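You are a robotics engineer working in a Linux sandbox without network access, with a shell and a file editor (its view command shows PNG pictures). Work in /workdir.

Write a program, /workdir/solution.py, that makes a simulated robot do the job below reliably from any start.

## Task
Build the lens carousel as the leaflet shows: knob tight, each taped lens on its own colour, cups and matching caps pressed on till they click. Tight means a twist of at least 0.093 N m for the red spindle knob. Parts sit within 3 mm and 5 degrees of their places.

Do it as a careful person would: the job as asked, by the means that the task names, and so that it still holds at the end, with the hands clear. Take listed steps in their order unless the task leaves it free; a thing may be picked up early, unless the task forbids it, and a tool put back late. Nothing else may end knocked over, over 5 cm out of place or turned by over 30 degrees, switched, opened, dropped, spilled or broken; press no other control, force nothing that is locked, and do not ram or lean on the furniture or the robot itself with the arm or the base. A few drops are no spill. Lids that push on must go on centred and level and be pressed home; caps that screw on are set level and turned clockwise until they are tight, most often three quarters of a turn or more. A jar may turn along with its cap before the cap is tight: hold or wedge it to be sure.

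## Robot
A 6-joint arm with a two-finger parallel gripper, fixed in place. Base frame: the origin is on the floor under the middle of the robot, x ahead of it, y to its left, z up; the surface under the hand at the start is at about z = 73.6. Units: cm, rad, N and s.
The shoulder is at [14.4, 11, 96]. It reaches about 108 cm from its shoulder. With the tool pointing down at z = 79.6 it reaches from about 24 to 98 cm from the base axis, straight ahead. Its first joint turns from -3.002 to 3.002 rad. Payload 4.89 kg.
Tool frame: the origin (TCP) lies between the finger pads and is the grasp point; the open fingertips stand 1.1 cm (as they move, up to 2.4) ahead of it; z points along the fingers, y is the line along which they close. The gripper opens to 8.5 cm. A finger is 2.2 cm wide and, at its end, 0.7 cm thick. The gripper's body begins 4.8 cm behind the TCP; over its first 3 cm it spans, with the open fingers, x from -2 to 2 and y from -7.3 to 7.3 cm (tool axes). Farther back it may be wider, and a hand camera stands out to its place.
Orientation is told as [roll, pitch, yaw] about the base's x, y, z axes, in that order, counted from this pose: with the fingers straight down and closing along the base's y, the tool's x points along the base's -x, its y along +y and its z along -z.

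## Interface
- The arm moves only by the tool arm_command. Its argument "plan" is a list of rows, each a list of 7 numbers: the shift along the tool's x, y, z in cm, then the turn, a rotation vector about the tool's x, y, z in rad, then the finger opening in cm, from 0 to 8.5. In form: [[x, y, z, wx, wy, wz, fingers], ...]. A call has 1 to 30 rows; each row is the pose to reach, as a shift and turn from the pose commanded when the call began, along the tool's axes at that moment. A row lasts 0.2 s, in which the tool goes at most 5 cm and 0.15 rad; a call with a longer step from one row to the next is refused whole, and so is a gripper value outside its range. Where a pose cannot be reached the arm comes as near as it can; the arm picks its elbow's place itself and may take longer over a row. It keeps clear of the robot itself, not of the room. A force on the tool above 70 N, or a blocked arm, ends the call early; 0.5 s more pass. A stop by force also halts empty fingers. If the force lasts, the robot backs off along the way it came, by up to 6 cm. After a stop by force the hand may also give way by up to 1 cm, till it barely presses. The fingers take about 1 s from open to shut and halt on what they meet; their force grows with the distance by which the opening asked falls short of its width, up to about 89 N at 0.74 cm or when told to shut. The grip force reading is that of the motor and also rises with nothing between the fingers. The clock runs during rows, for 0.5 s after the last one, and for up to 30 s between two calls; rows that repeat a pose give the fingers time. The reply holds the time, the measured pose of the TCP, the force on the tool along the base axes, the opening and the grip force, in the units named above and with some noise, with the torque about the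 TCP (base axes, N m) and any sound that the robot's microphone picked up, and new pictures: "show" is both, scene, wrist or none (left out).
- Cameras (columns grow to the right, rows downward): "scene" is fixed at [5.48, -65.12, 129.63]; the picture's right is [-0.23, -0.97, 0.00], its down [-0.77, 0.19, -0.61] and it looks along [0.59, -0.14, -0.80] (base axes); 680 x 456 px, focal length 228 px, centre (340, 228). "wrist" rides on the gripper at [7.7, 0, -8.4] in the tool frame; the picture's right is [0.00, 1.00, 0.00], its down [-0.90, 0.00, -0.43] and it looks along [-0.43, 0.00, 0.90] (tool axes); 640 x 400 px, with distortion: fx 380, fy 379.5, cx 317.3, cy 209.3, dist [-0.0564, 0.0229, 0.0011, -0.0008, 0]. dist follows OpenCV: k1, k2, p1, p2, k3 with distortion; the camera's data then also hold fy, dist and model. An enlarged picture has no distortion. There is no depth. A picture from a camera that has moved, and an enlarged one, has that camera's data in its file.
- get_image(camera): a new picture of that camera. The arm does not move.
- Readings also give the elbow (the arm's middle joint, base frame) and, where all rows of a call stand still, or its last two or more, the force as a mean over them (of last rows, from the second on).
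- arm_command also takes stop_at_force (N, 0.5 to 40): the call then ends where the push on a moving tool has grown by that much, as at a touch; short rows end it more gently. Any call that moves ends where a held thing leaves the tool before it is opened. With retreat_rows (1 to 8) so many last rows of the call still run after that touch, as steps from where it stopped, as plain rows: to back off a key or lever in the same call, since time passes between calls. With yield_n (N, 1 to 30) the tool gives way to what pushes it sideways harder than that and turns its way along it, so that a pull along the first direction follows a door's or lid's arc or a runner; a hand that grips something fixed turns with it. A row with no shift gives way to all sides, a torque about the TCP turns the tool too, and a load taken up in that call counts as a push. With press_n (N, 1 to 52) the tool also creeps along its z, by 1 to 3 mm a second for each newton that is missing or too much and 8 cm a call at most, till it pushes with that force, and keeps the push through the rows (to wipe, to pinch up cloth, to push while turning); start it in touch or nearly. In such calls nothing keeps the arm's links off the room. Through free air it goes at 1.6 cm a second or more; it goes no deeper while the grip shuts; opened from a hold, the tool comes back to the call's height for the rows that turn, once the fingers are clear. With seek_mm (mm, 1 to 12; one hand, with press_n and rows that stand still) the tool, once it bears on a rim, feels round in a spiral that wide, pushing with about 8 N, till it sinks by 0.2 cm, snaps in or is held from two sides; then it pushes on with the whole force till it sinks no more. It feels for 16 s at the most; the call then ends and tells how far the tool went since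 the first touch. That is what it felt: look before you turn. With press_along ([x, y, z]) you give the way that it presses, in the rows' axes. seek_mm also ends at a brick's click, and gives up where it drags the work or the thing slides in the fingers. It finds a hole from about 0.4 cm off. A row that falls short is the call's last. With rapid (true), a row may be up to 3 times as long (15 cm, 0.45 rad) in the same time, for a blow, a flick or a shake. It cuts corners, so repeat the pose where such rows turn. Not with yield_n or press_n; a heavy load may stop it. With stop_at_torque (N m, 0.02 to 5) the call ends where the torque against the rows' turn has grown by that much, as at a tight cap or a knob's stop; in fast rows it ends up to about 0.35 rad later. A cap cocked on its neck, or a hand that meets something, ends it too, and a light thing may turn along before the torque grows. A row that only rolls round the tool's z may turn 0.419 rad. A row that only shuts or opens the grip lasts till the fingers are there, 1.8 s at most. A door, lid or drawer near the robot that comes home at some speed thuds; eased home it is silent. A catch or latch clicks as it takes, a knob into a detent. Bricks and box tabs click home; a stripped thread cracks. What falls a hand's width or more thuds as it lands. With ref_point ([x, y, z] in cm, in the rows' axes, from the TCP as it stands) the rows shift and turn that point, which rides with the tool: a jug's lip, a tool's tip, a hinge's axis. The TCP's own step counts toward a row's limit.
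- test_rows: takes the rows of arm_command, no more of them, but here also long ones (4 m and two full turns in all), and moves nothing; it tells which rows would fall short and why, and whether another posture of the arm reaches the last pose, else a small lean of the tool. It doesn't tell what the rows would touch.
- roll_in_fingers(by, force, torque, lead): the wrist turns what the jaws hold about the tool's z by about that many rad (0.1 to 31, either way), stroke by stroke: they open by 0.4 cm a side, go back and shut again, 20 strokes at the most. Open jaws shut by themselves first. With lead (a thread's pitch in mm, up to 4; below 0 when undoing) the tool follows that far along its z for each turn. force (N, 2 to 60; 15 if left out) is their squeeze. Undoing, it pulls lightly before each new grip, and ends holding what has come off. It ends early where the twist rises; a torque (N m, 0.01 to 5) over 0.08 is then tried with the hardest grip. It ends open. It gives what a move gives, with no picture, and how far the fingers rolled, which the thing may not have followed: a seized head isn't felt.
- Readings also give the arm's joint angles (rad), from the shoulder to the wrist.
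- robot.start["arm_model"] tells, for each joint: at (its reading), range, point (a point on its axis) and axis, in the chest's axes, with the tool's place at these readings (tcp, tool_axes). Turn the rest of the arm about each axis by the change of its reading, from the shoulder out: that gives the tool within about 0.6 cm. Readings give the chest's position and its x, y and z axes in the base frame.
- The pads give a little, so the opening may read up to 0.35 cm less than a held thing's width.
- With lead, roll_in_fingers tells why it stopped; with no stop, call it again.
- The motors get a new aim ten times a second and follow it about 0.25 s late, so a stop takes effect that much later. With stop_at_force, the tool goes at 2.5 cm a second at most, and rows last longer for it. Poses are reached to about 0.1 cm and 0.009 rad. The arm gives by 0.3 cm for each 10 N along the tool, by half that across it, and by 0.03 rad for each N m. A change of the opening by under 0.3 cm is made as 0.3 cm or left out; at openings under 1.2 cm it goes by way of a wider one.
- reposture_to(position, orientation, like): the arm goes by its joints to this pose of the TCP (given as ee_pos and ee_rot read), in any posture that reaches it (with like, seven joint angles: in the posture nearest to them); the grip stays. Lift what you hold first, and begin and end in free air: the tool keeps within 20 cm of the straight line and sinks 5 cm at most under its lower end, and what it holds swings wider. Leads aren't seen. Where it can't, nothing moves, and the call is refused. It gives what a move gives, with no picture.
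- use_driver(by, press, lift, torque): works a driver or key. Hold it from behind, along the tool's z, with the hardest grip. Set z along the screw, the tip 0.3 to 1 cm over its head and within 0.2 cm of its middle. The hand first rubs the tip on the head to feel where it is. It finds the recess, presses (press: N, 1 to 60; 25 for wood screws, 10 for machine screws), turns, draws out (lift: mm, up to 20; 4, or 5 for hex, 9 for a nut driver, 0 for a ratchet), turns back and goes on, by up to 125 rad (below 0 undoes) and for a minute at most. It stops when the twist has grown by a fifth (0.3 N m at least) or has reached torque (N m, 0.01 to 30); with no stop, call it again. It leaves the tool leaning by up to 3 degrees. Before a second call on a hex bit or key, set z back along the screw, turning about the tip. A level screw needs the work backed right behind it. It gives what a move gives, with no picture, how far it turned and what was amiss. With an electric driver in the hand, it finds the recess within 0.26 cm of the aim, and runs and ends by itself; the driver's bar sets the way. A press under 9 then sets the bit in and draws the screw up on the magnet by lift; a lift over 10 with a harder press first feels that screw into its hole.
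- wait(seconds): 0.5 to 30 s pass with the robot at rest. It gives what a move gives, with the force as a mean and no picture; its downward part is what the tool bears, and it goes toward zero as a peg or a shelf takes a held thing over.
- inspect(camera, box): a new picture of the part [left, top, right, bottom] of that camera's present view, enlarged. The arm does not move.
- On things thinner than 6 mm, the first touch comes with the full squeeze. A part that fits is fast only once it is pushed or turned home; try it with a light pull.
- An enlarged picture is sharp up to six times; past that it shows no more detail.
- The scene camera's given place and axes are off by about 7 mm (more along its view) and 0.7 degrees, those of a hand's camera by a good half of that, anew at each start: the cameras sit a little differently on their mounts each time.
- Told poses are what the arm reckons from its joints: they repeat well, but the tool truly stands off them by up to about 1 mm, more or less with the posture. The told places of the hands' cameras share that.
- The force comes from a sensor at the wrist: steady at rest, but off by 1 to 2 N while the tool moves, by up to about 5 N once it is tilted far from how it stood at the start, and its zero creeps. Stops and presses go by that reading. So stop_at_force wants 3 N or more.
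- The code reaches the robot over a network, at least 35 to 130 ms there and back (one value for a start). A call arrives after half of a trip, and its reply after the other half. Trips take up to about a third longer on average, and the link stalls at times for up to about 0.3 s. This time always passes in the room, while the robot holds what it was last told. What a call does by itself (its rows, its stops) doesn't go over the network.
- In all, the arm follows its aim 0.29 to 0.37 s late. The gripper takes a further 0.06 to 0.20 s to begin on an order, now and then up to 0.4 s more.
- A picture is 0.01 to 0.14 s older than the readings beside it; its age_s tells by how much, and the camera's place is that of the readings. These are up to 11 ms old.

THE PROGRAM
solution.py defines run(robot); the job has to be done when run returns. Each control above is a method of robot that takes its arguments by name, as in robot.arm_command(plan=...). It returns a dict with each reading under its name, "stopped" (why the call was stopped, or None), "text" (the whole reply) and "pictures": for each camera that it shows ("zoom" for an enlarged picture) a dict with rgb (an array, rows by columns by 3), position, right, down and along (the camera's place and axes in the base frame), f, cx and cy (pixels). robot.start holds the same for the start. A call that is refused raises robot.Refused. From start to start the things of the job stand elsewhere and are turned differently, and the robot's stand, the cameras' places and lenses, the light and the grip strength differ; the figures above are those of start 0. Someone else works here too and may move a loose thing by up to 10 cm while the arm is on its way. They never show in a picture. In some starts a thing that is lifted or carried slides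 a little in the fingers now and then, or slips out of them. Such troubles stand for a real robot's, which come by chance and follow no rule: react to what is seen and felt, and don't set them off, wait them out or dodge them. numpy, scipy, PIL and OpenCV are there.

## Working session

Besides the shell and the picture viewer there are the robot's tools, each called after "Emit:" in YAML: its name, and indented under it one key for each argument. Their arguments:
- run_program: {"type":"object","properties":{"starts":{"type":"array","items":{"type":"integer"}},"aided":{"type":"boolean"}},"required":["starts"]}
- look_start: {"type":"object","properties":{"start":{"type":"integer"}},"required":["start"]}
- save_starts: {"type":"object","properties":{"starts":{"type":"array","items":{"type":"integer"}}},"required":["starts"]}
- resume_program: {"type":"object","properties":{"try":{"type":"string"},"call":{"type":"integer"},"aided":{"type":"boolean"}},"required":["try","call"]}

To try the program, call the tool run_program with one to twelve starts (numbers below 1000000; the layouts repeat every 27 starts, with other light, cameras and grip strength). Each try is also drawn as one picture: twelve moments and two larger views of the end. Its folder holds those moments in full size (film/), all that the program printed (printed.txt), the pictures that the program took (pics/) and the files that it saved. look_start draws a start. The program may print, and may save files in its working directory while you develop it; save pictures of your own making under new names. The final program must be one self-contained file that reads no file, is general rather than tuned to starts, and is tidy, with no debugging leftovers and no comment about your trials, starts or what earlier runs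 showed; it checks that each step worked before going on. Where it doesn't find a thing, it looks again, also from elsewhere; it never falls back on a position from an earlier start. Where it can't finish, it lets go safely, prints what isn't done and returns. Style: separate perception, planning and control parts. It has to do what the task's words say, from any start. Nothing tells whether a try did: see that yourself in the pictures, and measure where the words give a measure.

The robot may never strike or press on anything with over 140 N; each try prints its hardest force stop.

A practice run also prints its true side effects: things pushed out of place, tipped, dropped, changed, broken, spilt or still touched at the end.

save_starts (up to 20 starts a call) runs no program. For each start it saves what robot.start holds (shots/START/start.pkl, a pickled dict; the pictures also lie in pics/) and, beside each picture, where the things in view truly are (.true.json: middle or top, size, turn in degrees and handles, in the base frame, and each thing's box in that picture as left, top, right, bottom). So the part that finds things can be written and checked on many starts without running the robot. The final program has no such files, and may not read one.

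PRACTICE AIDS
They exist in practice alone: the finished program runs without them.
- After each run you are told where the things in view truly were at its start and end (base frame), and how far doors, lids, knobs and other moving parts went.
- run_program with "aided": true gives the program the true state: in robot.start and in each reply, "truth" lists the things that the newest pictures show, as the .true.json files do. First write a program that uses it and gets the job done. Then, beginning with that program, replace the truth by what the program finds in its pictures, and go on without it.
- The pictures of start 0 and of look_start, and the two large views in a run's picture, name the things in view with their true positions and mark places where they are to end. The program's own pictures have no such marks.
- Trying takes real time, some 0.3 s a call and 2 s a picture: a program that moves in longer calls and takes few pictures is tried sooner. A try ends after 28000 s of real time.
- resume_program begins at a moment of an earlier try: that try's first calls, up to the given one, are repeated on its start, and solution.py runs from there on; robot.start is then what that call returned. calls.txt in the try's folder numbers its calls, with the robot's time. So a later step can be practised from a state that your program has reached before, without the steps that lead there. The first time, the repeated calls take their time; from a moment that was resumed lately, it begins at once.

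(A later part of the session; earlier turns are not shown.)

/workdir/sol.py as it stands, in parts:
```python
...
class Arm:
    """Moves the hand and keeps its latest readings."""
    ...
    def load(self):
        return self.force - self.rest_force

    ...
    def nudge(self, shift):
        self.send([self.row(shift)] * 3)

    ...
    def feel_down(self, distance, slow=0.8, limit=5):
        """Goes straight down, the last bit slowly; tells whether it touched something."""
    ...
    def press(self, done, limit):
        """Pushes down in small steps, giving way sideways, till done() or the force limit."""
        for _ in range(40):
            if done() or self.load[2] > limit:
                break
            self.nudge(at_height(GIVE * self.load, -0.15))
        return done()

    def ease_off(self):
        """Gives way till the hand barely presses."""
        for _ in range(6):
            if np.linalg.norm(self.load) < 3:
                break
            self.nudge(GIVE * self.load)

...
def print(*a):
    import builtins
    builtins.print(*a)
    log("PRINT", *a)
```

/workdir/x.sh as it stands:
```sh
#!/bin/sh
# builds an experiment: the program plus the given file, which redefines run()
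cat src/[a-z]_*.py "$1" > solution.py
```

Emit:
run_program:
  starts: [47,48,49,50,51,52,53,57,58,60,63,64]

```text
start 47: the program ran to its end; ended at 1402 s after 756 calls; force stops 0; side effects: none; picture: runs/041_start47/film.png
truly, at the start (base frame, cm): iron carousel foot middle [52.1, -54.4, 78.8], turned -140.0 degrees; nylon glide ring middle [60.0, -20.4, 75.2], turned -67.0 degrees; pegged wooden platter middle [69.6, -37.7, 76.5], turned 0.0 degrees; brass collar middle [52.0, -26.1, 75.0], turned 166.0 degrees; blue-taped lens middle [33.0, -43.2, 77.5], turned 94.0 degrees; green-taped lens middle [10.9, -51.6, 77.9], turned 88.0 degrees; yellow-taped lens middle [39.3, -71.2, 77.0], turned 6.0 degrees; white-taped lens middle [34.0, -53.2, 78.3], turned 6.0 degrees; red spindle knob middle [49.3, -18.8, 75.6], turned 52.0 degrees; grey lens cup middle [44.5, -30.1, 75.7], turned 5.0 degrees; blue-dotted cap middle [15.7, -64.0, 75.2], turned 61.0 degrees; grey lens cup middle [36.9, -34.3, 75.7], turned 119.0 degrees; green-dotted cap middle [11.9, -84.5, 75.2], turned 18.0 degrees; grey lens cup middle [47.6, -40.5, 75.7], turned 109.0 degrees; yellow-dotted cap middle [-0.5, -59.3, 75.2], turned 82.0 degrees; grey lens cup middle [22.1, -44.2, 75.7], turned -113.0 degrees
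truly, at the end (base frame, cm): pegged wooden platter middle [52.1, -54.5, 79.3], turned -25.0 degrees; brass collar middle [52.1, -54.5, 81.6], turned 149.0 degrees; blue-taped lens middle [45.9, -56.7, 82.6], turned -174.0 degrees; green-taped lens middle [54.5, -60.7, 83.0], turned 119.0 degrees; yellow-taped lens middle [58.4, -52.2, 82.0], turned 51.0 degrees; white-taped lens middle [49.9, -48.2, 83.3], turned 20.0 degrees; red spindle knob middle [52.1, -54.5, 83.1], turned 28.0 degrees; grey lens cup middle [54.4, -60.7, 79.7], turned -1.0 degrees; blue-dotted cap middle [45.9, -56.7, 85.3], turned 87.0 degrees; grey lens cup middle [58.3, -52.2, 79.7], turned 166.0 degrees; green-dotted cap middle [54.5, -60.7, 86.1], turned 53.0 degrees; grey lens cup middle [49.9, -48.3, 79.7], turned 105.0 degrees; yellow-dotted cap middle [58.4, -52.2, 84.2], turned -180.0 degrees; grey lens cup middle [45.9, -56.7, 79.7], turned -46.0 degrees; white-dotted cap middle [49.9, -48.2, 86.8], turned -127.0 degrees
Trying again: the green-taped lens sits badly in the fingers.
Trying again: the green-taped lens sits badly in the fingers.
The carousel is built.

start 48: the program ran to its end; ended at 1458 s after 829 calls; force stops 0; side effects: none; picture: runs/041_start48/film.png
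truly, at the start (base frame, cm): iron carousel foot middle [70.3, -42.2, 77.3], turned 128.0 degrees; nylon glide ring middle [80.5, -6.1, 73.7], turned 105.0 degrees; pegged wooden platter middle [93.9, -23.0, 75.0], turned 129.0 degrees; brass collar middle [90.9, -1.6, 73.5], turned 134.0 degrees; blue-taped lens middle [89.0, -51.6, 76.0], turned -84.0 degrees; green-taped lens middle [54.5, -59.3, 76.4], turned 29.0 degrees; yellow-taped lens middle [47.4, -51.3, 75.5], turned 100.0 degrees; white-taped lens middle [56.3, -80.8, 76.8], turned -156.0 degrees; red spindle knob middle [76.1, -19.0, 74.1], turned -145.0 degrees; grey lens cup middle [67.8, -22.2, 74.2], turned 90.0 degrees; blue-dotted cap middle [67.4, -77.4, 73.7], turned -4.0 degrees; grey lens cup middle [55.7, -28.2, 74.2], turned 140.0 degrees; green-dotted cap middle [40.3, -61.3, 73.7], turned 123.0 degrees; grey lens cup middle [53.0, -40.6, 74.2], turned 56.0 degrees; yellow-dotted cap middle [64.3, -60.1, 73.7], turned 166.0 degrees; grey lens cup middle [47.0, -71.3, 74.2], turned -116.0 degrees
truly, at the end (base frame, cm): pegged wooden platter middle [70.3, -42.2, 77.8], turned 108.0 degrees; blue-taped lens middle [76.1, -45.3, 81.0], turned -131.0 degrees; green-taped lens middle [73.2, -36.3, 81.4], turned 21.0 degrees; yellow-taped lens middle [64.3, -39.2, 80.5], turned 116.0 degrees; white-taped lens middle [67.2, -48.2, 81.8], turned -148.0 degrees; red spindle knob middle [70.3, -42.3, 81.6], turned -163.0 degrees; grey lens cup middle [73.2, -36.3, 78.2], turned 43.0 degrees; blue-dotted cap middle [76.1, -45.3, 83.7], turned 71.0 degrees; grey lens cup middle [64.4, -39.2, 78.2], turned 143.0 degrees; green-dotted cap middle [73.2, -36.3, 84.5], turned 154.0 degrees;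 grey lens cup middle [67.3, -48.1, 78.2], turned 29.0 degrees; yellow-dotted cap middle [64.3, -39.2, 82.6], turned 176.0 degrees; grey lens cup middle [76.1, -45.2, 78.2], turned -91.0 degrees; white-dotted cap middle [67.2, -48.2, 85.2], turned 122.0 degrees
Trying again: the collar slipped out of the fingers.
Trying again: the blue-dotted cap slipped out of the fingers.
The carousel is built.

start 49: the program ran to its end; ended at 1473 s after 826 calls; force stops 1, the hardest at 81 N; side effects: none; picture: runs/041_start49/film.png
truly, at the start (base frame, cm): iron carousel foot middle [75.2, -35.4, 78.8], turned -129.0 degrees; nylon glide ring middle [63.5, -0.8, 75.2], turned -55.0 degrees; pegged wooden platter middle [84.9, -14.4, 76.5], turned 56.0 degrees; brass collar middle [62.8, -16.7, 75.0], turned -40.0 degrees; blue-taped lens middle [51.5, -47.6, 77.5], turned -67.0 degrees; green-taped lens middle [59.7, -67.8, 77.9], turned 164.0 degrees; yellow-taped lens middle [69.5, -53.1, 76.9], turned 165.0 degrees; white-taped lens middle [52.7, -62.0, 78.2], turned 153.0 degrees; red spindle knob middle [63.9, -43.2, 75.6], turned 60.0 degrees; grey lens cup middle [62.7, -29.7, 75.6], turned 82.0 degrees; blue-dotted cap middle [43.6, -72.6, 75.2], turned 6.0 degrees; grey lens cup middle [54.8, -22.2, 75.6], turned -11.0 degrees; green-dotted cap middle [40.7, -51.9, 75.2], turned -107.0 degrees; grey lens cup middle [55.9, -36.5, 75.6], turned 136.0 degrees; yellow-dotted cap middle [34.9, -59.0, 75.2], turned 125.0 degrees; grey lens cup middle [46.0, -35.1, 75.6], turned 51.0 degrees
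truly, at the end (base frame, cm): pegged wooden platter middle [75.4, -35.1, 79.3], turned 23.0 degrees; brass collar middle [75.4, -35.1, 81.6], turned -67.0 degrees; blue-taped lens middle [72.9, -41.3, 82.5], turned -132.0 degrees; green-taped lens middle [81.5, -37.6, 82.9], turned -170.0 degrees; yellow-taped lens middle [77.9, -29.0, 81.9], turned -124.0 degrees; white-taped lens middle [69.2, -32.7, 83.2], turned 176.0 degrees; red spindle knob middle [75.4, -35.2, 83.1], turned -12.0 degrees; grey lens cup middle [81.5, -37.7, 79.6], turned 81.0 degrees; blue-dotted cap middle [72.9, -41.3, 85.2], turned 22.0 degrees; grey lens cup middle [77.9, -29.0, 79.6], turned -35.0 degrees; green-dotted cap middle [81.5, -37.6, 86.0], turned -76.0 degrees; grey lens cup middle [69.3, -32.6, 79.6], turned 144.0 degrees; yellow-dotted cap middle [77.9, -29.0, 84.1], turned 164.0 degrees; grey lens cup middle [72.8, -41.2, 79.6], turned 60.0 degrees; white-dotted cap middle [69.3, -32.7, 86.7], turned 90.0 degrees
Trying again: the cup is not where it was.
The carousel is built.

start 50: the program ran to its end; ended at 1546 s after 879 calls; force stops 0; side effects: none; picture: runs/041_start50/film.png
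truly, at the start (base frame, cm): iron carousel foot middle [79.6, -54.4, 78.2], turned -38.0 degrees; nylon glide ring middle [77.6, -23.4, 74.6], turned -128.0 degrees; pegged wooden platter middle [91.0, -32.9, 75.9], turned -129.0 degrees; brass collar middle [59.8, -38.2, 74.4], turned -84.0 degrees; blue-taped lens middle [50.1, -89.1, 76.9], turned 142.0 degrees; green-taped lens middle [46.9, -60.6, 77.3], turned -152.0 degrees; yellow-taped lens middle [46.8, -74.6, 76.3], turned 36.0 degrees; white-taped lens middle [54.4, -49.8, 77.6], turned 82.0 degrees; red spindle knob middle [71.7, -27.3, 75.0], turned -68.0 degrees; grey lens cup middle [64.5, -29.3, 75.0], turned 44.0 degrees; blue-dotted cap middle [68.7, -71.7, 74.6], turned -105.0 degrees; grey lens cup middle [70.8, -40.9, 75.0], turned -51.0 degrees; green-dotted cap middle [61.1, -60.6, 74.6], turned 160.0 degrees; grey lens cup middle [65.1, -48.2, 75.0], turned 153.0 degrees; yellow-dotted cap middle [54.5, -70.3, 74.6], turned 178.0 degrees; grey lens cup middle [40.8, -51.8, 75.0], turned 180.0 degrees
truly, at the end (base frame, cm): pegged wooden platter middle [77.5, -52.7, 78.7], turned -164.0 degrees; brass collar middle [77.5, -52.7, 81.0], turned -106.0 degrees; blue-taped lens middle [80.6, -47.0, 81.9], turned 119.0 degrees; green-taped lens middle [71.7, -49.6, 82.3], turned -134.0 degrees; yellow-taped lens middle [74.3, -58.5, 81.4], turned 119.0 degrees; white-taped lens middle [83.2, -55.9, 82.7], turned 100.0 degrees; red spindle knob middle [77.5, -52.7, 82.5], turned -100.0 degrees; grey lens cup middle [71.7, -49.6, 79.1], turned 31.0 degrees; blue-dotted cap middle [80.6, -47.0, 84.6], turned -97.0 degrees; grey lens cup middle [74.3, -58.5, 79.1], turned -88.0 degrees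; green-dotted cap middle [71.7, -49.6, 85.4], turned 169.0 degrees; grey lens cup middle [83.3, -55.9, 79.1], turned 158.0 degrees; yellow-dotted cap middle [74.3, -58.5, 83.5], turned -169.0 degrees; grey lens cup middle [80.6, -46.9, 79.1], turned 169.0 degrees; white-dotted cap middle [83.2, -55.9, 86.1], turned 2.0 degrees
The carousel is built.

start 51: the program ran to its end; ended at 1543 s after 860 calls; force stops 0; side effects: none; picture: runs/041_start51/film.png
truly, at the start (base frame, cm): iron carousel foot middle [57.8, -56.2, 77.3], turned -140.0 degrees; nylon glide ring middle [69.9, -27.6, 73.7], turned 62.0 degrees; pegged wooden platter middle [80.4, -46.4, 75.0], turned -165.0 degrees; brass collar middle [58.9, -23.8, 73.5], turned -127.0 degrees; blue-taped lens middle [23.2, -48.6, 76.0], turned -58.0 degrees; green-taped lens middle [32.0, -78.1, 76.4], turned 98.0 degrees; yellow-taped lens middle [43.6, -64.4, 75.4], turned -17.0 degrees; white-taped lens middle [26.1, -66.5, 76.7], turned -35.0 degrees; red spindle knob middle [54.9, -28.6, 74.1], turned 135.0 degrees; grey lens cup middle [45.4, -39.6, 74.1], turned -65.0 degrees; blue-dotted cap middle [8.8, -65.3, 73.6], turned 170.0 degrees; grey lens cup middle [58.9, -39.0, 74.1], turned 113.0 degrees; green-dotted cap middle [15.2, -58.8, 73.6], turned 132.0 degrees; grey lens cup middle [30.0, -43.9, 74.1], turned 148.0 degrees; yellow-dotted cap middle [13.1, -73.1, 73.6], turned -160.0 degrees; grey lens cup middle [37.5, -53.8, 74.1], turned 167.0 degrees
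truly, at the end (base frame, cm): pegged wooden platter middle [57.8, -56.2, 77.8], turned 172.0 degrees; brass collar middle [57.8, -56.2, 80.1], turned -158.0 degrees; blue-taped lens middle [63.1, -52.2, 81.0], turned 59.0 degrees; green-taped lens middle [53.8, -50.8, 81.4], turned 122.0 degrees; yellow-taped lens middle [52.4, -60.1, 80.4], turned 82.0 degrees; white-taped lens middle [61.7, -61.5, 81.7], turned -9.0 degrees; red spindle knob middle [57.8, -56.2, 81.6], turned 116.0 degrees; grey lens cup middle [53.8, -50.9, 78.1], turned -58.0 degrees; blue-dotted cap middle [63.1, -52.2, 83.7], turned -144.0 degrees; grey lens cup middle [61.7, -61.5, 78.1], turned 102.0 degrees; green-dotted cap middle [53.8, -50.8, 84.5], turned 158.0 degrees; grey lens cup middle [63.1, -52.3, 78.1], turned -111.0 degrees; yellow-dotted cap middle [52.4, -60.1, 82.6], turned -42.0 degrees; grey lens cup middle [52.5, -60.1, 78.1], turned 136.0 degrees; white-dotted cap middle [61.7, -61.5, 85.2], turned -5.0 degrees
Trying again: the yellow-dotted cap slipped out of the fingers.
The carousel is built.

start 52: the program ran to its end; ended at 1439 s after 832 calls; force stops 0; side effects: none; picture: runs/041_start52/film.png
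truly, at the start (base frame, cm): iron carousel foot middle [67.2, -47.8, 78.4], turned 141.0 degrees; nylon glide ring middle [71.7, -17.3, 74.8], turned 24.0 degrees; pegged wooden platter middle [91.3, -41.9, 76.1], turned -134.0 degrees; brass collar middle [43.6, -36.3, 74.6], turned -36.0 degrees; blue-taped lens middle [57.1, -61.8, 77.1], turned -153.0 degrees; green-taped lens middle [32.8, -83.3, 77.5], turned 64.0 degrees; yellow-taped lens middle [60.2, -71.6, 76.6], turned -165.0 degrees; white-taped lens middle [42.8, -67.8, 77.9], turned -152.0 degrees; red spindle knob middle [82.3, -28.1, 75.2], turned 160.0 degrees; grey lens cup middle [74.5, -31.0, 75.3], turned -40.0 degrees; blue-dotted cap middle [70.0, -69.5, 74.8], turned -84.0 degrees; grey lens cup middle [49.1, -57.1, 75.3], turned 53.0 degrees; green-dotted cap middle [32.7, -65.3, 74.8], turned -109.0 degrees; grey lens cup middle [50.4, -41.1, 75.3], turned 39.0 degrees; yellow-dotted cap middle [28.2, -75.6, 74.8], turned 144.0 degrees; grey lens cup middle [41.2, -47.0, 75.3], turned -65.0 degrees
truly, at the end (base frame, cm): pegged wooden platter middle [67.2, -47.8, 78.9], turned -156.0 degrees; brass collar middle [67.2, -47.8, 81.2], turned -39.0 degrees; blue-taped lens middle [69.5, -41.5, 82.1], turned 161.0 degrees; green-taped lens middle [61.0, -45.4, 82.5], turned 97.0 degrees; yellow-taped lens middle [64.8, -53.9, 81.6], turned 144.0 degrees; white-taped lens middle [73.4, -50.2, 82.9], turned -127.0 degrees; red spindle knob middle [67.2, -47.8, 82.7], turned 130.0 degrees; grey lens cup middle [64.9, -53.9, 79.3], turned -78.0 degrees; blue-dotted cap middle [69.5, -41.5, 84.9], turned -42.0 degrees; grey lens cup middle [61.0, -45.4, 79.3], turned 65.0 degrees;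 green-dotted cap middle [61.0, -45.4, 85.7], turned -80.0 degrees; grey lens cup middle [73.4, -50.1, 79.3], turned 45.0 degrees; yellow-dotted cap middle [64.8, -53.9, 83.8], turned 175.0 degrees; grey lens cup middle [69.5, -41.6, 79.3], turned -71.0 degrees; white-dotted cap middle [73.4, -50.1, 86.4], turned -80.0 degrees
The carousel is built.

start 53: the program ran to its end; ended at 1442 s after 828 calls; force stops 0; side effects: none; picture: runs/041_start53/film.png
truly, at the start (base frame, cm): iron carousel foot middle [68.0, -49.3, 78.0], turned 41.0 degrees; nylon glide ring middle [63.1, -30.9, 74.4], turned 29.0 degrees; pegged wooden platter middle [93.9, -41.7, 75.7], turned 32.0 degrees; brass collar middle [71.5, -23.2, 74.2], turned -120.0 degrees; blue-taped lens middle [70.5, -64.8, 76.7], turned 21.0 degrees; green-taped lens middle [32.4, -70.4, 77.1], turned 30.0 degrees; yellow-taped lens middle [58.6, -59.9, 76.2], turned -65.0 degrees; white-taped lens middle [64.8, -72.1, 77.5], turned -54.0 degrees; red spindle knob middle [85.2, -27.0, 74.8], turned 123.0 degrees; grey lens cup middle [81.9, -59.1, 74.9], turned -135.0 degrees; blue-dotted cap middle [35.1, -79.8, 74.4], turned -30.0 degrees; grey lens cup middle [57.8, -39.7, 74.9], turned -175.0 degrees; green-dotted cap middle [45.4, -70.1, 74.4], turned -9.0 degrees; grey lens cup middle [52.4, -51.9, 74.9], turned 10.0 degrees; yellow-dotted cap middle [40.2, -47.3, 74.4], turned -56.0 degrees; grey lens cup middle [38.1, -59.1, 74.9], turned -162.0 degrees
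truly, at the end (base frame, cm): pegged wooden platter middle [68.1, -49.2, 78.5], turned -5.0 degrees; brass collar middle [68.1, -49.2, 80.8], turned -153.0 degrees; blue-taped lens middle [63.0, -53.5, 81.7], turned -59.0 degrees; green-taped lens middle [72.3, -54.1, 82.1], turned 60.0 degrees; yellow-taped lens middle [73.2, -44.9, 81.2], turned 38.0 degrees; white-taped lens middle [63.7, -44.1, 82.5], turned -42.0 degrees; red spindle knob middle [68.1, -49.2, 82.3], turned 89.0 degrees; grey lens cup middle [72.3, -54.2, 78.9], turned -148.0 degrees; blue-dotted cap middle [63.0, -53.5, 84.4], turned -3.0 degrees; grey lens cup middle [63.8, -44.1, 78.9], turned -179.0 degrees; green-dotted cap middle [72.3, -54.1, 85.2], turned -13.0 degrees; grey lens cup middle [73.1, -44.9, 78.9], turned 40.0 degrees; yellow-dotted cap middle [73.2, -44.9, 83.3], turned 0.0 degrees; grey lens cup middle [63.0, -53.4, 78.9], turned 168.0 degrees; white-dotted cap middle [63.7, -44.1, 85.9], turned -121.0 degrees
Trying again: the green-dotted cap is not where it was.
The carousel is built.

start 57: the program ran to its end; ended at 1547 s after 899 calls; force stops 0; side effects: none; picture: runs/041_start57/film.png
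truly, at the start (base frame, cm): iron carousel foot middle [54.2, -42.6, 77.4], turned -129.0 degrees; nylon glide ring middle [63.8, 0.3, 73.8], turned -49.0 degrees; pegged wooden platter middle [78.6, -25.5, 75.1], turned -48.0 degrees; brass collar middle [54.5, -28.1, 73.6], turned 87.0 degrees; blue-taped lens middle [33.6, -47.2, 76.1], turned 2.0 degrees; green-taped lens middle [38.4, -59.7, 76.5], turned -28.0 degrees; yellow-taped lens middle [66.4, -48.4, 75.6], turned 62.0 degrees; white-taped lens middle [25.3, -81.2, 76.9], turned -123.0 degrees; red spindle knob middle [67.3, -36.6, 74.2], turned -54.0 degrees; grey lens cup middle [48.3, -22.4, 74.3], turned -53.0 degrees; blue-dotted cap middle [30.2, -66.9, 73.8], turned 168.0 degrees; grey lens cup middle [35.8, -37.0, 74.3], turned -68.0 degrees; green-dotted cap middle [24.9, -52.1, 73.8], turned -37.0 degrees; grey lens cup middle [53.5, -62.0, 74.3], turned -25.0 degrees; yellow-dotted cap middle [17.4, -69.5, 73.8], turned 90.0 degrees; grey lens cup middle [45.1, -51.8, 74.3], turned -92.0 degrees
truly, at the end (base frame, cm): pegged wooden platter middle [54.2, -42.6, 77.9], turned -69.0 degrees; brass collar middle [54.2, -42.6, 80.2], turned 105.0 degrees; blue-taped lens middle [48.1, -40.0, 81.1], turned 55.0 degrees; green-taped lens middle [51.6, -48.7, 81.5], turned -21.0 degrees; yellow-taped lens middle [60.3, -45.3, 80.6], turned 62.0 degrees; white-taped lens middle [56.9, -36.5, 81.9], turned -100.0 degrees; red spindle knob middle [54.2, -42.6, 81.7], turned -109.0 degrees; grey lens cup middle [51.6, -48.7, 78.3], turned -81.0 degrees; blue-dotted cap middle [48.1, -40.0, 83.8], turned -166.0 degrees; grey lens cup middle [56.8, -36.6, 78.3], turned -76.0 degrees; green-dotted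 cap middle [51.6, -48.7, 84.7], turned -4.0 degrees; grey lens cup middle [60.2, -45.3, 78.3], turned -10.0 degrees; yellow-dotted cap middle [60.3, -45.3, 82.8], turned 131.0 degrees; grey lens cup middle [48.1, -40.0, 78.3], turned -57.0 degrees; white-dotted cap middle [56.9, -36.5, 85.4], turned -78.0 degrees; leaflet middle [65.2, -76.2, 86.5], turned -123.0 degrees
Trying again: the glide ring is not where it was.
The carousel is built.

start 58: the program ran to its end; ended at 1400 s after 815 calls; force stops 0; side effects: none; picture: runs/041_start58/film.png
truly, at the start (base frame, cm): iron carousel foot middle [58.5, -51.1, 78.0], turned 48.0 degrees; nylon glide ring middle [66.2, -10.1, 74.4], turned -75.0 degrees; pegged wooden platter middle [75.1, -32.3, 75.7], turned 79.0 degrees; brass collar middle [53.3, -15.6, 74.2], turned -54.0 degrees; blue-taped lens middle [35.0, -46.9, 76.7], turned -115.0 degrees; green-taped lens middle [13.5, -64.0, 77.1], turned 128.0 degrees; yellow-taped lens middle [36.8, -57.5, 76.1], turned -51.0 degrees; white-taped lens middle [45.8, -67.1, 77.4], turned 20.0 degrees; red spindle knob middle [40.9, -36.2, 74.8], turned 151.0 degrees; grey lens cup middle [48.6, -20.3, 74.8], turned 42.0 degrees; blue-dotted cap middle [20.1, -73.7, 74.4], turned -69.0 degrees; grey lens cup middle [53.4, -35.4, 74.8], turned 131.0 degrees; green-dotted cap middle [13.9, -48.3, 74.4], turned -133.0 degrees; grey lens cup middle [45.0, -43.7, 74.8], turned 161.0 degrees; yellow-dotted cap middle [24.8, -40.2, 74.4], turned 116.0 degrees; grey lens cup middle [33.1, -65.6, 74.8], turned 99.0 degrees
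truly, at the end (base frame, cm): pegged wooden platter middle [58.4, -51.1, 78.5], turned 53.0 degrees; brass collar middle [58.4, -51.1, 80.8], turned -122.0 degrees; blue-taped lens middle [59.4, -57.7, 81.7], turned -113.0 degrees; green-taped lens middle [65.0, -50.1, 82.1], turned 179.0 degrees; yellow-taped lens middle [57.4, -44.5, 81.2], turned -57.0 degrees; white-taped lens middle [51.9, -52.0, 82.5], turned 31.0 degrees; red spindle knob middle [58.4, -51.1, 82.3], turned 157.0 degrees; grey lens cup middle [59.4, -57.6, 78.9], turned 28.0 degrees; blue-dotted cap middle [59.4, -57.7, 84.4], turned -38.0 degrees; grey lens cup middle [57.5, -44.6, 78.9], turned 125.0 degrees; green-dotted cap middle [65.0, -50.1, 85.2], turned -84.0 degrees; grey lens cup middle [51.9, -52.1, 78.9], turned 167.0 degrees; yellow-dotted cap middle [57.4, -44.5, 83.3], turned 140.0 degrees; grey lens cup middle [65.0, -50.1, 78.9], turned 143.0 degrees; white-dotted cap middle [51.9, -52.0, 85.9], turned -31.0 degrees
The carousel is built.

start 60: the program ran to its end; ended at 1547 s after 835 calls; force stops 0; side effects: none; picture: runs/041_start60/film.png
truly, at the start (base frame, cm): iron carousel foot middle [75.9, -45.2, 78.0], turned -125.0 degrees; nylon glide ring middle [67.0, -10.6, 74.4], turned -161.0 degrees; pegged wooden platter middle [82.2, -21.6, 75.7], turned -123.0 degrees; brass collar middle [69.7, -31.3, 74.2], turned -71.0 degrees; blue-taped lens middle [32.3, -63.6, 76.7], turned 32.0 degrees; green-taped lens middle [47.1, -59.4, 77.1], turned 73.0 degrees; yellow-taped lens middle [51.1, -68.0, 76.2], turned 49.0 degrees; white-taped lens middle [62.9, -55.6, 77.5], turned -2.0 degrees; red spindle knob middle [59.5, -30.3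, 74.8], turned -35.0 degrees; grey lens cup middle [37.5, -51.3, 74.9], turned -77.0 degrees; blue-dotted cap middle [46.6, -77.2, 74.4], turned -36.0 degrees; grey lens cup middle [47.0, -34.3, 74.9], turned 169.0 degrees; green-dotted cap middle [41.2, -83.5, 74.4], turned -23.0 degrees; grey lens cup middle [63.0, -38.6, 74.9], turned 49.0 degrees; yellow-dotted cap middle [58.8, -71.0, 74.4], turned 18.0 degrees; grey lens cup middle [50.2, -44.8, 74.9], turned -46.0 degrees
truly, at the end (base frame, cm): pegged wooden platter middle [75.9, -45.2, 78.5], turned -143.0 degrees; brass collar middle [75.9, -45.2, 80.8], turned -80.0 degrees; blue-taped lens middle [76.8, -38.6, 81.7], turned 15.0 degrees; green-taped lens middle [69.4, -44.3, 82.1], turned 92.0 degrees; yellow-taped lens middle [74.9, -51.8, 81.2], turned 23.0 degrees; white-taped lens middle [82.5, -46.1, 82.5], turned 57.0 degrees; red spindle knob middle [75.9, -45.2, 82.3], turned -39.0 degrees; grey lens cup middle [76.8, -38.7, 78.9], turned -66.0 degrees; blue-dotted cap middle [76.8, -38.6, 84.4], turned -3.0 degrees; grey lens cup middle [69.3, -44.3, 78.9], turned -179.0 degrees; green-dotted cap middle [69.4, -44.3, 85.2], turned 10.0 degrees; grey lens cup middle [82.4, -46.1, 78.9], turned 51.0 degrees; yellow-dotted cap middle [74.9, -51.8, 83.3], turned 34.0 degrees; grey lens cup middle [75.0, -51.7, 78.9], turned -49.0 degrees; white-dotted cap middle [82.5, -46.1, 85.9], turned 171.0 degrees
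Trying again: the white-taped lens is not where it was.
The carousel is built.

start 63: the program ran to its end; ended at 1705 s after 977 calls; force stops 0; side effects: none; picture: runs/041_start63/film.png
truly, at the start (base frame, cm): iron carousel foot middle [86.1, -35.8, 78.5], turned 153.0 degrees; nylon glide ring middle [87.0, -1.1, 74.9], turned -150.0 degrees; pegged wooden platter middle [102.0, -17.2, 76.2], turned 137.0 degrees; brass collar middle [69.3, -24.2, 74.7], turned -144.0 degrees; blue-taped lens middle [78.1, -60.1, 77.2], turned -29.0 degrees; green-taped lens middle [52.5, -50.1, 77.6], turned -176.0 degrees; yellow-taped lens middle [71.8, -48.5, 76.6], turned -48.0 degrees; white-taped lens middle [41.4, -63.7, 77.9], turned -116.0 degrees; red spindle knob middle [63.2, -19.7, 75.3], turned 113.0 degrees; grey lens cup middle [76.4, 1.1, 75.3], turned 61.0 degrees; blue-dotted cap middle [59.8, -67.2, 74.8], turned 35.0 degrees; grey lens cup middle [58.2, -27.9, 75.3], turned 7.0 degrees; green-dotted cap middle [44.6, -43.4, 74.8], turned 118.0 degrees; grey lens cup middle [68.0, -37.7, 75.3], turned 12.0 degrees; yellow-dotted cap middle [67.8, -60.9, 74.8], turned -132.0 degrees; grey lens cup middle [57.8, -42.6, 75.3], turned 50.0 degrees
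truly, at the end (base frame, cm): pegged wooden platter middle [86.2, -35.8, 79.0], turned 113.0 degrees; blue-taped lens middle [92.3, -38.2, 82.2], turned -3.0 degrees; green-taped lens middle [88.6, -29.6, 82.6], turned 176.0 degrees; yellow-taped lens middle [80.0, -33.3, 81.6], turned -34.0 degrees; white-taped lens middle [83.7, -42.0, 82.9], turned -110.0 degrees; red spindle knob middle [86.2, -35.8, 82.8], turned 104.0 degrees; grey lens cup middle [92.3, -38.2, 79.3], turned 37.0 degrees; blue-dotted cap middle [92.3, -38.2, 84.9], turned 72.0 degrees; grey lens cup middle [80.0, -33.3, 79.3], turned 63.0 degrees; green-dotted cap middle [88.6, -29.6, 85.7], turned 146.0 degrees; grey lens cup middle [83.7, -41.9, 79.3], turned -49.0 degrees; yellow-dotted cap middle [80.0, -33.3, 83.8], turned -122.0 degrees; grey lens cup middle [88.6, -29.6, 79.3], turned 63.0 degrees; white-dotted cap middle [83.7, -42.0, 86.4], turned 130.0 degrees
Trying again: the cup slipped out of the fingers.
Trying again: the cup slipped out of the fingers.
Trying again: the yellow-dotted cap slipped out of the fingers.
The carousel is built.

start 64: the program ran to its end; ended at 1608 s after 906 calls; force stops 0; side effects: none; picture: runs/041_start64/film.png
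truly, at the start (base frame, cm): iron carousel foot middle [83.8, -35.6, 79.1], turned -31.0 degrees; nylon glide ring middle [66.8, 8.9, 75.5], turned -62.0 degrees; pegged wooden platter middle [86.7, -11.5, 76.8], turned 55.0 degrees; brass collar middle [60.5, -31.8, 75.3], turned -158.0 degrees; blue-taped lens middle [40.3, -60.0, 77.8], turned -58.0 degrees; green-taped lens middle [44.1, -43.6, 78.2], turned 57.0 degrees; yellow-taped lens middle [64.6, -16.7, 77.3], turned -87.0 degrees; white-taped lens middle [57.9, -40.6, 78.6], turned 89.0 degrees; red spindle knob middle [58.0, -7.9, 75.9], turned -89.0 degrees; grey lens cup middle [69.9, -7.8, 76.0], turned 153.0 degrees; blue-dotted cap middle [46.4, -72.4, 75.5], turned -58.0 degrees; grey lens cup middle [52.1, -15.0, 76.0], turned -1.0 degrees; green-dotted cap middle [52.9, -53.8, 75.5], turned -11.0 degrees; grey lens cup middle [50.7, -30.4, 76.0], turned -110.0 degrees; yellow-dotted cap middle [28.0, -54.1, 75.5], turned 151.0 degrees; grey lens cup middle [72.5, -27.1, 76.0], turned -26.0 degrees
truly, at the end (base frame, cm): pegged wooden platter middle [83.7, -35.5, 79.6], turned 7.0 degrees; brass collar middle [83.7, -35.4, 81.9], turned -162.0 degrees; blue-taped lens middle [79.6, -40.8, 82.8], turned -65.0 degrees; green-taped lens middle [89.0, -39.6, 83.2], turned 33.0 degrees; yellow-taped lens middle [87.8, -30.1, 82.3], turned -58.0 degrees; white-taped lens middle [78.4, -31.4, 83.6], turned 100.0 degrees; red spindle knob middle [83.7, -35.5, 83.4], turned -118.0 degrees; grey lens cup middle [87.7, -30.2, 80.0], turned -177.0 degrees; blue-dotted cap middle [79.6, -40.8, 85.5], turned -27.0 degrees; grey lens cup middle [79.7, -40.7, 80.0], turned -44.0 degrees; green-dotted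 cap middle [89.0, -39.6, 86.3], turned -34.0 degrees; grey lens cup middle [88.9, -39.5, 80.0], turned -140.0 degrees; yellow-dotted cap middle [87.8, -30.2, 84.4], turned -163.0 degrees; grey lens cup middle [78.5, -31.4, 80.0], turned -30.0 degrees; white-dotted cap middle [78.4, -31.4, 87.0], turned -62.0 degrees
The carousel is built.
```

```bash
cd /workdir && grep -v -E " s (arm_command|inspect|get_image|wait|test_rows)$" runs/041_start49/calls.txt | head -20; cat runs/041_start49/printed.txt; python3 - <<'EOF'
rows=[l.split() for l in open('/workdir/runs/041_start49/calls.txt') if l.split()[0].isdigit()]
p=0; out=[]
for r in rows:
    t=float(r[1]); out.append(f"{r[0] if int(r[0])%10==0 else ''}{r[3][0]}{t-p:.1f}" if r[3][0] in 'ar' else (r[0] if int(r[0])%10==0 else '')+r[3][0].upper()); p=t
print(' '.join(out[60:]))
EOF
```

```text
254 447.7 s roll_in_fingers
255 516.2 s roll_in_fingers
256 554.8 s roll_in_fingers
Trying again: the cup is not where it was.
The carousel is built.
G a3.1 G a3.0 G a3.0 G a3.2 G 70a10.7 G a2.0 G a1.5 G a1.6 G a1.5 G 80a1.5 G a1.7 G a1.5 G a1.5 G a5.6 I 90a3.6 G I a1.6 a3.3 I a1.2 a2.3 a2.3 a1.6 100a1.3 I a4.8 I a4.4 I a1.2 I a2.1 a2.1 110a2.1 a2.2 a2.1 a2.1 a2.5 a2.1 a2.1 a4.1 W a1.5 120a1.5 a1.7 I a2.6 G a2.8 G I a1.6 a3.1 130I a1.2 a2.9 a2.3 a1.5 a1.4 I a5.5 I a2.8 140W a1.5 a1.6 a3.2 I a2.8 G I a1.6 a2.7 150I a1.2 a3.1 a2.3 a1.6 a1.3 I a3.6 I a3.5 160I a1.3 I a2.1 a2.1 a2.1 a2.1 a2.2 a2.1 a2.5 170a2.1 a2.1 a1.9 W a1.3 a1.3 a1.3 a3.4 W a1.5 180a1.5 a1.7 I a2.4 G I I I I a2.5 190I a2.8 G I a1.6 a3.4 I a1.2 a2.3 a2.4 200a1.5 a1.3 I a3.5 I a3.3 I a1.3 I a2.1 210a2.1 a2.1 a2.2 a2.1 a2.5 a2.1 a2.1 a2.1 a2.1 a1.9 220W a1.5 a1.5 a1.7 I a1.2 I a3.2 G I 230a1.6 a2.9 I a1.1 a3.0 a1.7 a1.5 a1.3 I a4.5 240I a1.3 I a2.2 a2.1 a2.1 a2.1 a2.1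 a2.1 a2.2 250a2.1 a2.1 a1.5 W r67.8 r68.5 r38.6 a1.1 a1.8 a1.9 260a1.3 a1.3 a1.3 a1.5 a1.1 a1.5 a1.7 I a2.0 G 270I I I I a2.5 I a2.2 G I a1.7 280a3.1 I a1.2 a2.9 a2.4 a1.5 a1.3 I a4.4 I 290a1.3 I a2.1 a2.1 a2.1 a2.1 a2.2 a2.1 a2.1 a2.1 300a2.1 a2.1 a1.9 W a1.5 a1.6 a1.7 I a1.2 I 310a2.4 a1.7 a1.3 a3.0 a1.3 a1.3 a1.3 a1.4 a1.3 a1.7 320a2.6 I a2.7 G I a1.6 a3.1 I a1.2 a2.5 330a1.7 a1.6 a1.3 I a4.4 I a4.3 I a1.3 I 340a2.1 a2.1 a2.2 a1.8 W a1.5 a1.6 a1.7 I a1.3 350I a2.5 a1.7 a1.3 a3.0 a1.3 a1.3 a1.3 a1.3 a1.9 360a2.8 I a3.3 G I a1.6 a3.1 I a1.2 a2.5 370a1.9 a1.5 a1.3 I a4.5 I a4.2 I a1.3 I 380a2.1 a2.2 a2.1 a2.1 a2.1 a2.1 a2.1 a2.1 a2.1 a1.5 390a1.5 a1.8 I a1.3 I a2.5 a1.7 a1.3 a2.8 a1.3 400a1.3 a1.3 a1.3 a1.3 a1.3 a1.3 a1.7 a2.7 I a2.9 410G I a1.6 a3.1 I a1.2 a1.5 a3.0 G a4.0 420G a5.3 a2.1 G a3.0 I a4.3 I a4.3 I 430a15.3 I a3.2 G I a1.6 a3.1 I a1.2 a2.9 440a1.7 a1.6 a1.3 I a4.8 I a4.5 I a1.2 I 450a2.1 a2.1 a2.2 a2.1 a2.1 a2.1 a1.5 a1.5 a1.8 I 460a1.9 I a2.5 a1.7 a1.3 a2.8 a1.5 a1.3 a1.3 a1.3 470a1.3 a1.3 a1.3 a1.3 a1.3 a1.7 a2.6 I a3.3 G 480I a1.8 a2.3 I a1.2 a3.5 a1.7 a1.5 a1.3 I 490a5.3 I a5.2 I a1.4 I a2.2 a2.1 a2.1 a2.1 500a2.0 W a1.3 a1.3 a2.3 W a1.3 a1.5 a1.9 I 510a3.6 I a3.7 G I a1.8 a2.5 I a1.2 a3.3 520a1.7 a1.7 a1.4 I a4.9 I a4.7 I a4.8 I 530a1.3 I a2.2 a2.1 a2.1 a2.1 a2.1 a2.1 a2.1 a2.2 540a2.1 a2.1 a2.2 W a1.3 a1.5 a1.9 I a3.3 I 550a3.5 G I a1.7 a2.6 I a1.2 a3.5 a1.7 a1.5 560a1.3 I a4.4 I a4.4 I a1.4 I a2.1 a2.1 570a2.1 a2.2 a2.1 a2.1 a2.1 a2.1 a2.1 a2.1 a2.2 a1.8 580W a1.3 a1.3 a2.2 W a1.5 a1.5 a1.9 I a3.8 590I a2.9 G I a1.8 a2.5 I a1.2 a3.5 a2.3 600a1.5 a1.4 I a3.6 I a3.5 I a1.3 I a2.2 610a2.1 a2.1 a2.1 a2.2 W a1.5 a1.5 a1.9 I a3.6 620I a3.3 G I a1.6 a3.3 I a1.2 a2.3 a1.9 630a1.5 a1.3 I a4.7 I a4.4 I a1.2 I a2.1 640a2.1 a2.1 a2.1 a2.1 a2.2 a2.1 a2.1 a2.1 a2.1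 a2.1 650a2.1 a2.1 a2.1 a2.1 a1.3 a1.6 a1.7 I a1.2 I 660a2.2 a1.7 a1.3 a2.8 a1.3 a1.3 a1.3 a1.3 a1.3 a1.3 670a1.4 a1.3 a1.7 a2.4 I a4.7 G I a1.5 a3.4 680I a1.2 a2.3 a1.7 a1.5 a1.3 I a5.6 I a5.4 690I a5.4 I a1.2 I a2.1 a2.1 a2.1 a2.1 a2.3 700a2.1 a2.1 a2.1 a1.5 a1.5 a1.7 I a1.6 I a2.2 710a1.7 a1.3 a2.8 a1.3 a1.3 a1.3 a1.4 a1.3 a1.3 a1.3 720a1.4 a1.3 a1.3 a1.3 a1.7 a2.4 I a4.3 G I 730a1.5 a3.3 I a1.2 a2.3 a2.4 a1.5 a1.3 I a5.8 740I a5.4 I a1.2 I a2.1 a2.1 a2.1 a2.1 a2.2 750a2.1 a2.1 a1.5 a1.5 a1.7 I a1.2 I a2.4 a1.7 760a1.3 a2.9 a1.3 a1.3 a1.3 a1.3 a1.3 a1.3 a1.4 a1.3 770a1.3 a1.3 a1.7 a2.3 I a4.3 G I a1.6 a3.3 780I a1.2 a2.3 a2.3 a1.6 a1.3 I a4.9 I a4.6 790I a1.2 I a2.1 a2.1 a2.1 a2.1 a2.1 a2.2 a2.1 800a2.1 a1.7 a1.5 a1.7 I a1.2 I a2.2 a1.7 a1.4 810a2.9 a1.3 a1.3 a1.3 a1.3 a1.3 a1.3 a1.3 a1.3 a1.3 820a1.3 a1.2 a1.3 a1.5 a1.1 a1.5 a2.7
```

View /workdir/runs/041_start49/film.png

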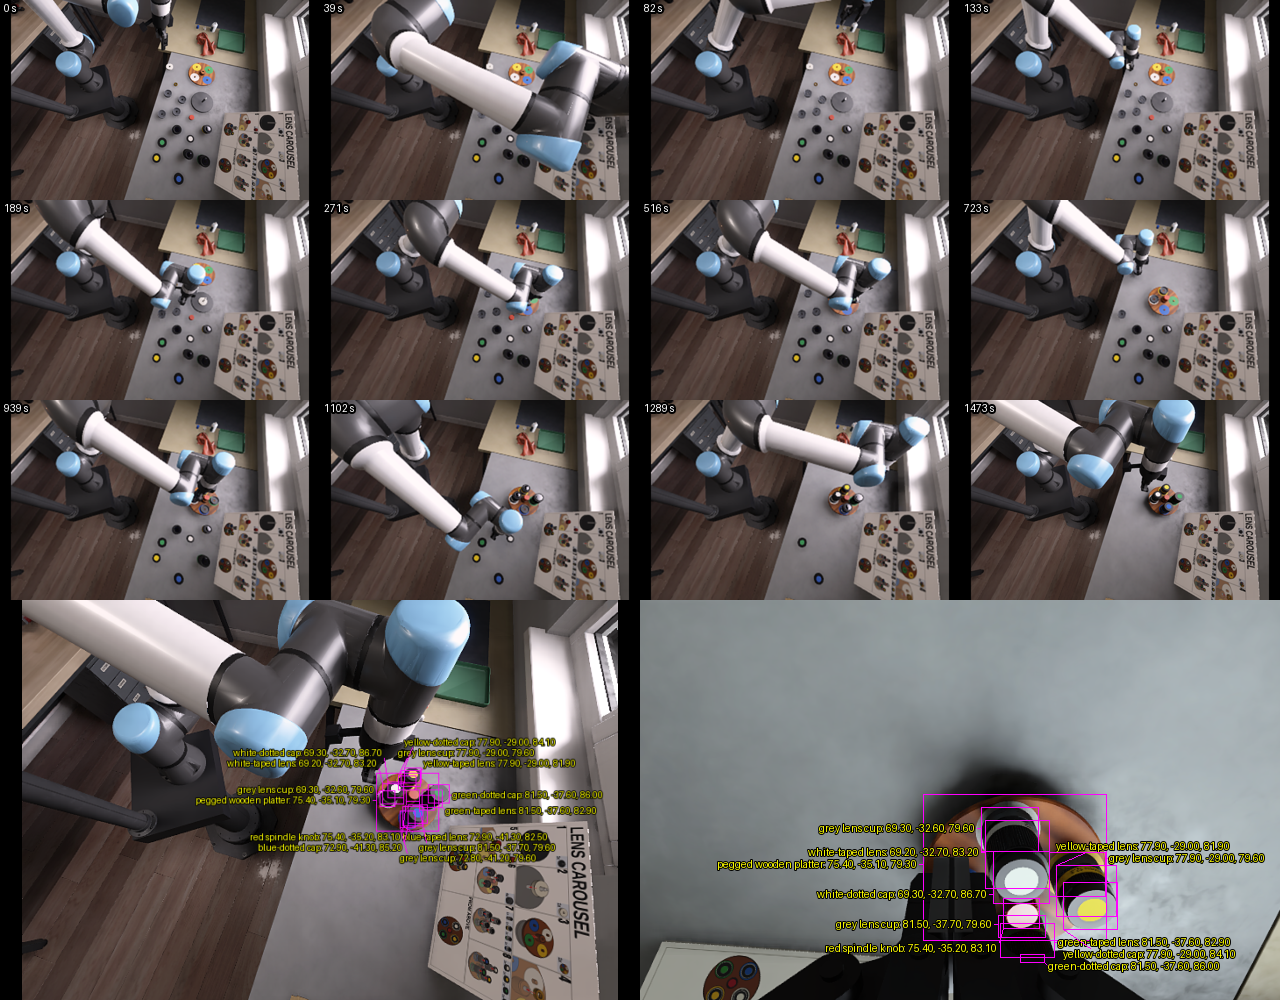

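```bash
cd /workdir && cmp solution.py final_v4.py && cat > solution.py <<'EOF'
def run(robot):
    print(robot.start["text"])
EOF
```

```text
(no output)
```

Emit:
resume_program:
  try: "041_start49"
  call: 821

```text
start 49: the program ran to its end; ended at 1465 s after 0 calls; force stops 1, the hardest at 81 N; side effects: lt cap blue is still touched; picture: runs/042_start49/film.png
truly, at the start (base frame, cm): iron carousel foot middle [75.2, -35.4, 78.8], turned -129.0 degrees; nylon glide ring middle [63.5, -0.8, 75.2], turned -55.0 degrees; pegged wooden platter middle [84.9, -14.4, 76.5], turned 56.0 degrees; brass collar middle [62.8, -16.7, 75.0], turned -40.0 degrees; blue-taped lens middle [51.5, -47.6, 77.5], turned -67.0 degrees; green-taped lens middle [59.7, -67.8, 77.9], turned 164.0 degrees; yellow-taped lens middle [69.5, -53.1, 76.9], turned 165.0 degrees; white-taped lens middle [52.7, -62.0, 78.2], turned 153.0 degrees; red spindle knob middle [63.9, -43.2, 75.6], turned 60.0 degrees; grey lens cup middle [62.7, -29.7, 75.6], turned 82.0 degrees; blue-dotted cap middle [43.6, -72.6, 75.2], turned 6.0 degrees; grey lens cup middle [54.8, -22.2, 75.6], turned -11.0 degrees; green-dotted cap middle [40.7, -51.9, 75.2], turned -107.0 degrees; grey lens cup middle [55.9, -36.5, 75.6], turned 136.0 degrees; yellow-dotted cap middle [34.9, -59.0, 75.2], turned 125.0 degrees; grey lens cup middle [46.0, -35.1, 75.6], turned 51.0 degrees
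truly, at the end (base frame, cm): pegged wooden platter middle [75.4, -35.2, 79.3], turned 23.0 degrees; brass collar middle [75.4, -35.1, 81.6], turned -67.0 degrees; blue-taped lens middle [72.9, -41.3, 82.5], turned -132.0 degrees; green-taped lens middle [81.5, -37.6, 82.9], turned -170.0 degrees; yellow-taped lens middle [77.9, -29.0, 82.0], turned -124.0 degrees; white-taped lens middle [69.2, -32.7, 83.2], turned 176.0 degrees; red spindle knob middle [75.4, -35.2, 83.1], turned -12.0 degrees; grey lens cup middle [81.5, -37.7, 79.6], turned 81.0 degrees; blue-dotted cap middle [72.8, -41.4, 85.2], turned 22.0 degrees; grey lens cup middle [77.9, -29.1, 79.7], turned -35.0 degrees; green-dotted cap middle [81.5, -37.6, 86.0], turned -76.0 degrees; grey lens cup middle [69.3, -32.6, 79.6], turned 144.0 degrees; yellow-dotted cap middle [77.9, -29.0, 84.1], turned 164.0 degrees; grey lens cup middle [72.8, -41.3, 79.6], turned 60.0 degrees; white-dotted cap middle [69.2, -32.7, 86.7], turned 90.0 degrees; leaflet middle [81.7, -69.7, 87.8], turned -127.0 degrees
clock: 1465.2
ee_pos: [72.5, -41.42, 88.03]
ee_rot: [-0.009, 0.003, -0.708]
contact_force: [1.2, 0.9, 1.3]
mean force: [-4.51, 0.75, 24.87]
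moment: [0.07, 0.04, 0.01]
gripper_width: 0.0
finger_force: 63.0
joint angles: [-0.726, 0.798, 0.0, 1.122, 1.916, 1.58, -0.017]
elbow: [29.19, -19.7, 125.71]
joints allow a turn about the tool's z of: [2.967, -2.967]
chest position: [0.01, -0.03, 96.01]
chest axes: [[1.0, 0.0, -0.0002], [0.0, 1.0, 0.0003], [0.0002, -0.0003, 1.0]]
stops so far: 1, the hardest at 81 N
stopped in row 3: the force on the tool passed its limit at 81 N (the readings are from after the stop); the commanded pose is now the measured one
```

Emit:
resume_program:
  try: "041_start49"
  call: 820

```text
start 49: the program ran to its end; ended at 1464 s after 0 calls; force stops 0; side effects: lt cap blue is still touched; picture: runs/043_start49/film.png
truly, at the start (base frame, cm): iron carousel foot middle [75.2, -35.4, 78.8], turned -129.0 degrees; nylon glide ring middle [63.5, -0.8, 75.2], turned -55.0 degrees; pegged wooden platter middle [84.9, -14.4, 76.5], turned 56.0 degrees; brass collar middle [62.8, -16.7, 75.0], turned -40.0 degrees; blue-taped lens middle [51.5, -47.6, 77.5], turned -67.0 degrees; green-taped lens middle [59.7, -67.8, 77.9], turned 164.0 degrees; yellow-taped lens middle [69.5, -53.1, 76.9], turned 165.0 degrees; white-taped lens middle [52.7, -62.0, 78.2], turned 153.0 degrees; red spindle knob middle [63.9, -43.2, 75.6], turned 60.0 degrees; grey lens cup middle [62.7, -29.7, 75.6], turned 82.0 degrees; blue-dotted cap middle [43.6, -72.6, 75.2], turned 6.0 degrees; grey lens cup middle [54.8, -22.2, 75.6], turned -11.0 degrees; green-dotted cap middle [40.7, -51.9, 75.2], turned -107.0 degrees; grey lens cup middle [55.9, -36.5, 75.6], turned 136.0 degrees; yellow-dotted cap middle [34.9, -59.0, 75.2], turned 125.0 degrees; grey lens cup middle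 [46.0, -35.1, 75.6], turned 51.0 degrees
truly, at the end (base frame, cm): pegged wooden platter middle [75.3, -35.2, 79.3], turned 21.0 degrees; brass collar middle [75.3, -35.2, 81.6], turned -68.0 degrees; blue-taped lens middle [72.6, -41.3, 82.5], turned -116.0 degrees; green-taped lens middle [81.4, -38.0, 82.9], turned -171.0 degrees; yellow-taped lens middle [78.1, -29.2, 82.0], turned -124.0 degrees; white-taped lens middle [69.4, -32.6, 83.2], turned 177.0 degrees; red spindle knob middle [75.3, -35.3, 83.1], turned -12.0 degrees; grey lens cup middle [81.3, -37.9, 79.6], turned 79.0 degrees; blue-dotted cap middle [72.6, -41.3, 85.2], turned 38.0 degrees; grey lens cup middle [78.0, -29.2, 79.7], turned -37.0 degrees; green-dotted cap middle [81.4, -38.0, 86.0], turned -77.0 degrees; grey lens cup middle [69.3, -32.5, 79.6], turned 142.0 degrees; yellow-dotted cap middle [78.1, -29.2, 84.1], turned 164.0 degrees; grey lens cup middle [72.6, -41.3, 79.6], turned 58.0 degrees; white-dotted cap middle [69.3, -32.6, 86.7], turned 92.0 degrees; leaflet middle [81.7, -69.7, 87.8], turned -127.0 degrees
clock: 1464.0
ee_pos: [72.5, -41.35, 88.06]
ee_rot: [-0.003, 0.005, -0.706]
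contact_force: [0.7, 1.1, 2.5]
mean force: [0.82, 1.17, 2.4]
moment: [-0.04, 0.05, 0.0]
gripper_width: 0.0
finger_force: 64.6
joint angles: [-0.726, 0.798, 0.0, 1.119, 1.913, 1.576, -0.019]
elbow: [29.19, -19.7, 125.71]
joints allow a turn about the tool's z of: [2.967, -2.967]
chest position: [0.0, -0.0, 96.01]
chest axes: [[1.0, 0.0, 0.0001], [0.0, 1.0, -0.0001], [-0.0001, 0.0001, 1.0]]
```

```bash
cd /workdir && cat runs/*/log.txt | grep "^pressed" | python3 -c "
import sys,re,numpy as np
R=[[float(x) for x in re.findall(r'-?\d+\.?\d*',l)] for l in sys.stdin]
R=np.array([r for r in R if len(r)==7])
print(len(R)); print(np.percentile(R[:,6],[0,5,25,50,75,90,95,99,100]))
print(R[np.argsort(-R[:,6])][:14])
"
```

```text
344
[-0.5     0.6765 10.57   16.975  30.55   42.397  44.326  46.0097 48.14  ]
[[-7.000e-02 -1.700e-01 -2.100e-01  0.000e+00 -2.740e+00  1.860e+00
   4.814e+01]
 [-1.200e-01  1.000e-01 -2.700e-01  0.000e+00 -1.360e+00  8.400e-01
   4.640e+01]
 [-1.000e-01 -5.000e-02 -1.900e-01  0.000e+00 -9.100e-01  7.900e-01
   4.616e+01]
 [ 1.600e-01 -0.000e+00 -2.400e-01  0.000e+00 -5.900e-01  1.720e+00
   4.610e+01]
 [ 2.300e-01 -1.000e-02 -2.100e-01  0.000e+00 -2.300e-01  2.860e+00
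   4.589e+01]
 [ 2.000e-01 -4.000e-02 -1.300e-01  0.000e+00 -7.000e-02  8.100e-01
   4.577e+01]
 [-6.000e-02  2.000e-02 -2.000e-02  1.600e-01 -2.240e+00  1.480e+00
   4.558e+01]
 [ 6.000e-02 -2.100e-01 -2.500e-01  0.000e+00 -3.600e-01 -3.900e-01
   4.542e+01]
 [ 2.000e-01  1.600e-01 -2.600e-01  0.000e+00  1.200e-01  4.150e+00
   4.541e+01]
 [ 1.000e-01  1.000e-02 -1.200e-01  0.000e+00 -1.400e+00  1.150e+00
   4.518e+01]
 [-2.100e-01 -1.500e-01 -2.600e-01  0.000e+00 -1.520e+00  1.870e+00
   4.500e+01]
 [-1.000e-01 -5.000e-02 -1.400e-01  0.000e+00 -1.030e+00 -2.000e-01
   4.500e+01]
 [ 3.000e-02  4.000e-02 -2.000e-01  0.000e+00  6.500e-01  1.050e+00
   4.498e+01]
 [-7.000e-02  0.000e+00 -1.400e-01  0.000e+00 -3.630e+00  1.750e+00
   4.484e+01]]
```

```bash
cd /workdir && cat > e6.py <<'EOF'


def run(robot):
    arm = Arm.__new__(Arm)
    arm.robot, arm.opening, arm.hold, arm.dropped, arm.clicked = robot, 0, None, None, False
    arm.note(robot.start)
    arm.rest_force = arm.force
    note = arm.note
    def shown(reply):
        note(reply)
        print(arm.tcp.round(2), arm.load.round(1), reply.get("heard"), reply["stopped"])
    arm.note = shown
    arm.feel_down(2.8, slow=1.0)
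    arm.press(lambda: arm.clicked, 62)
    print("ease")
    arm.ease_off()
    print("stay")
    for _ in range(5):
        arm.nudge(np.zeros(3))
EOF
sh x.sh e6.py
```

```text
(no output)
```

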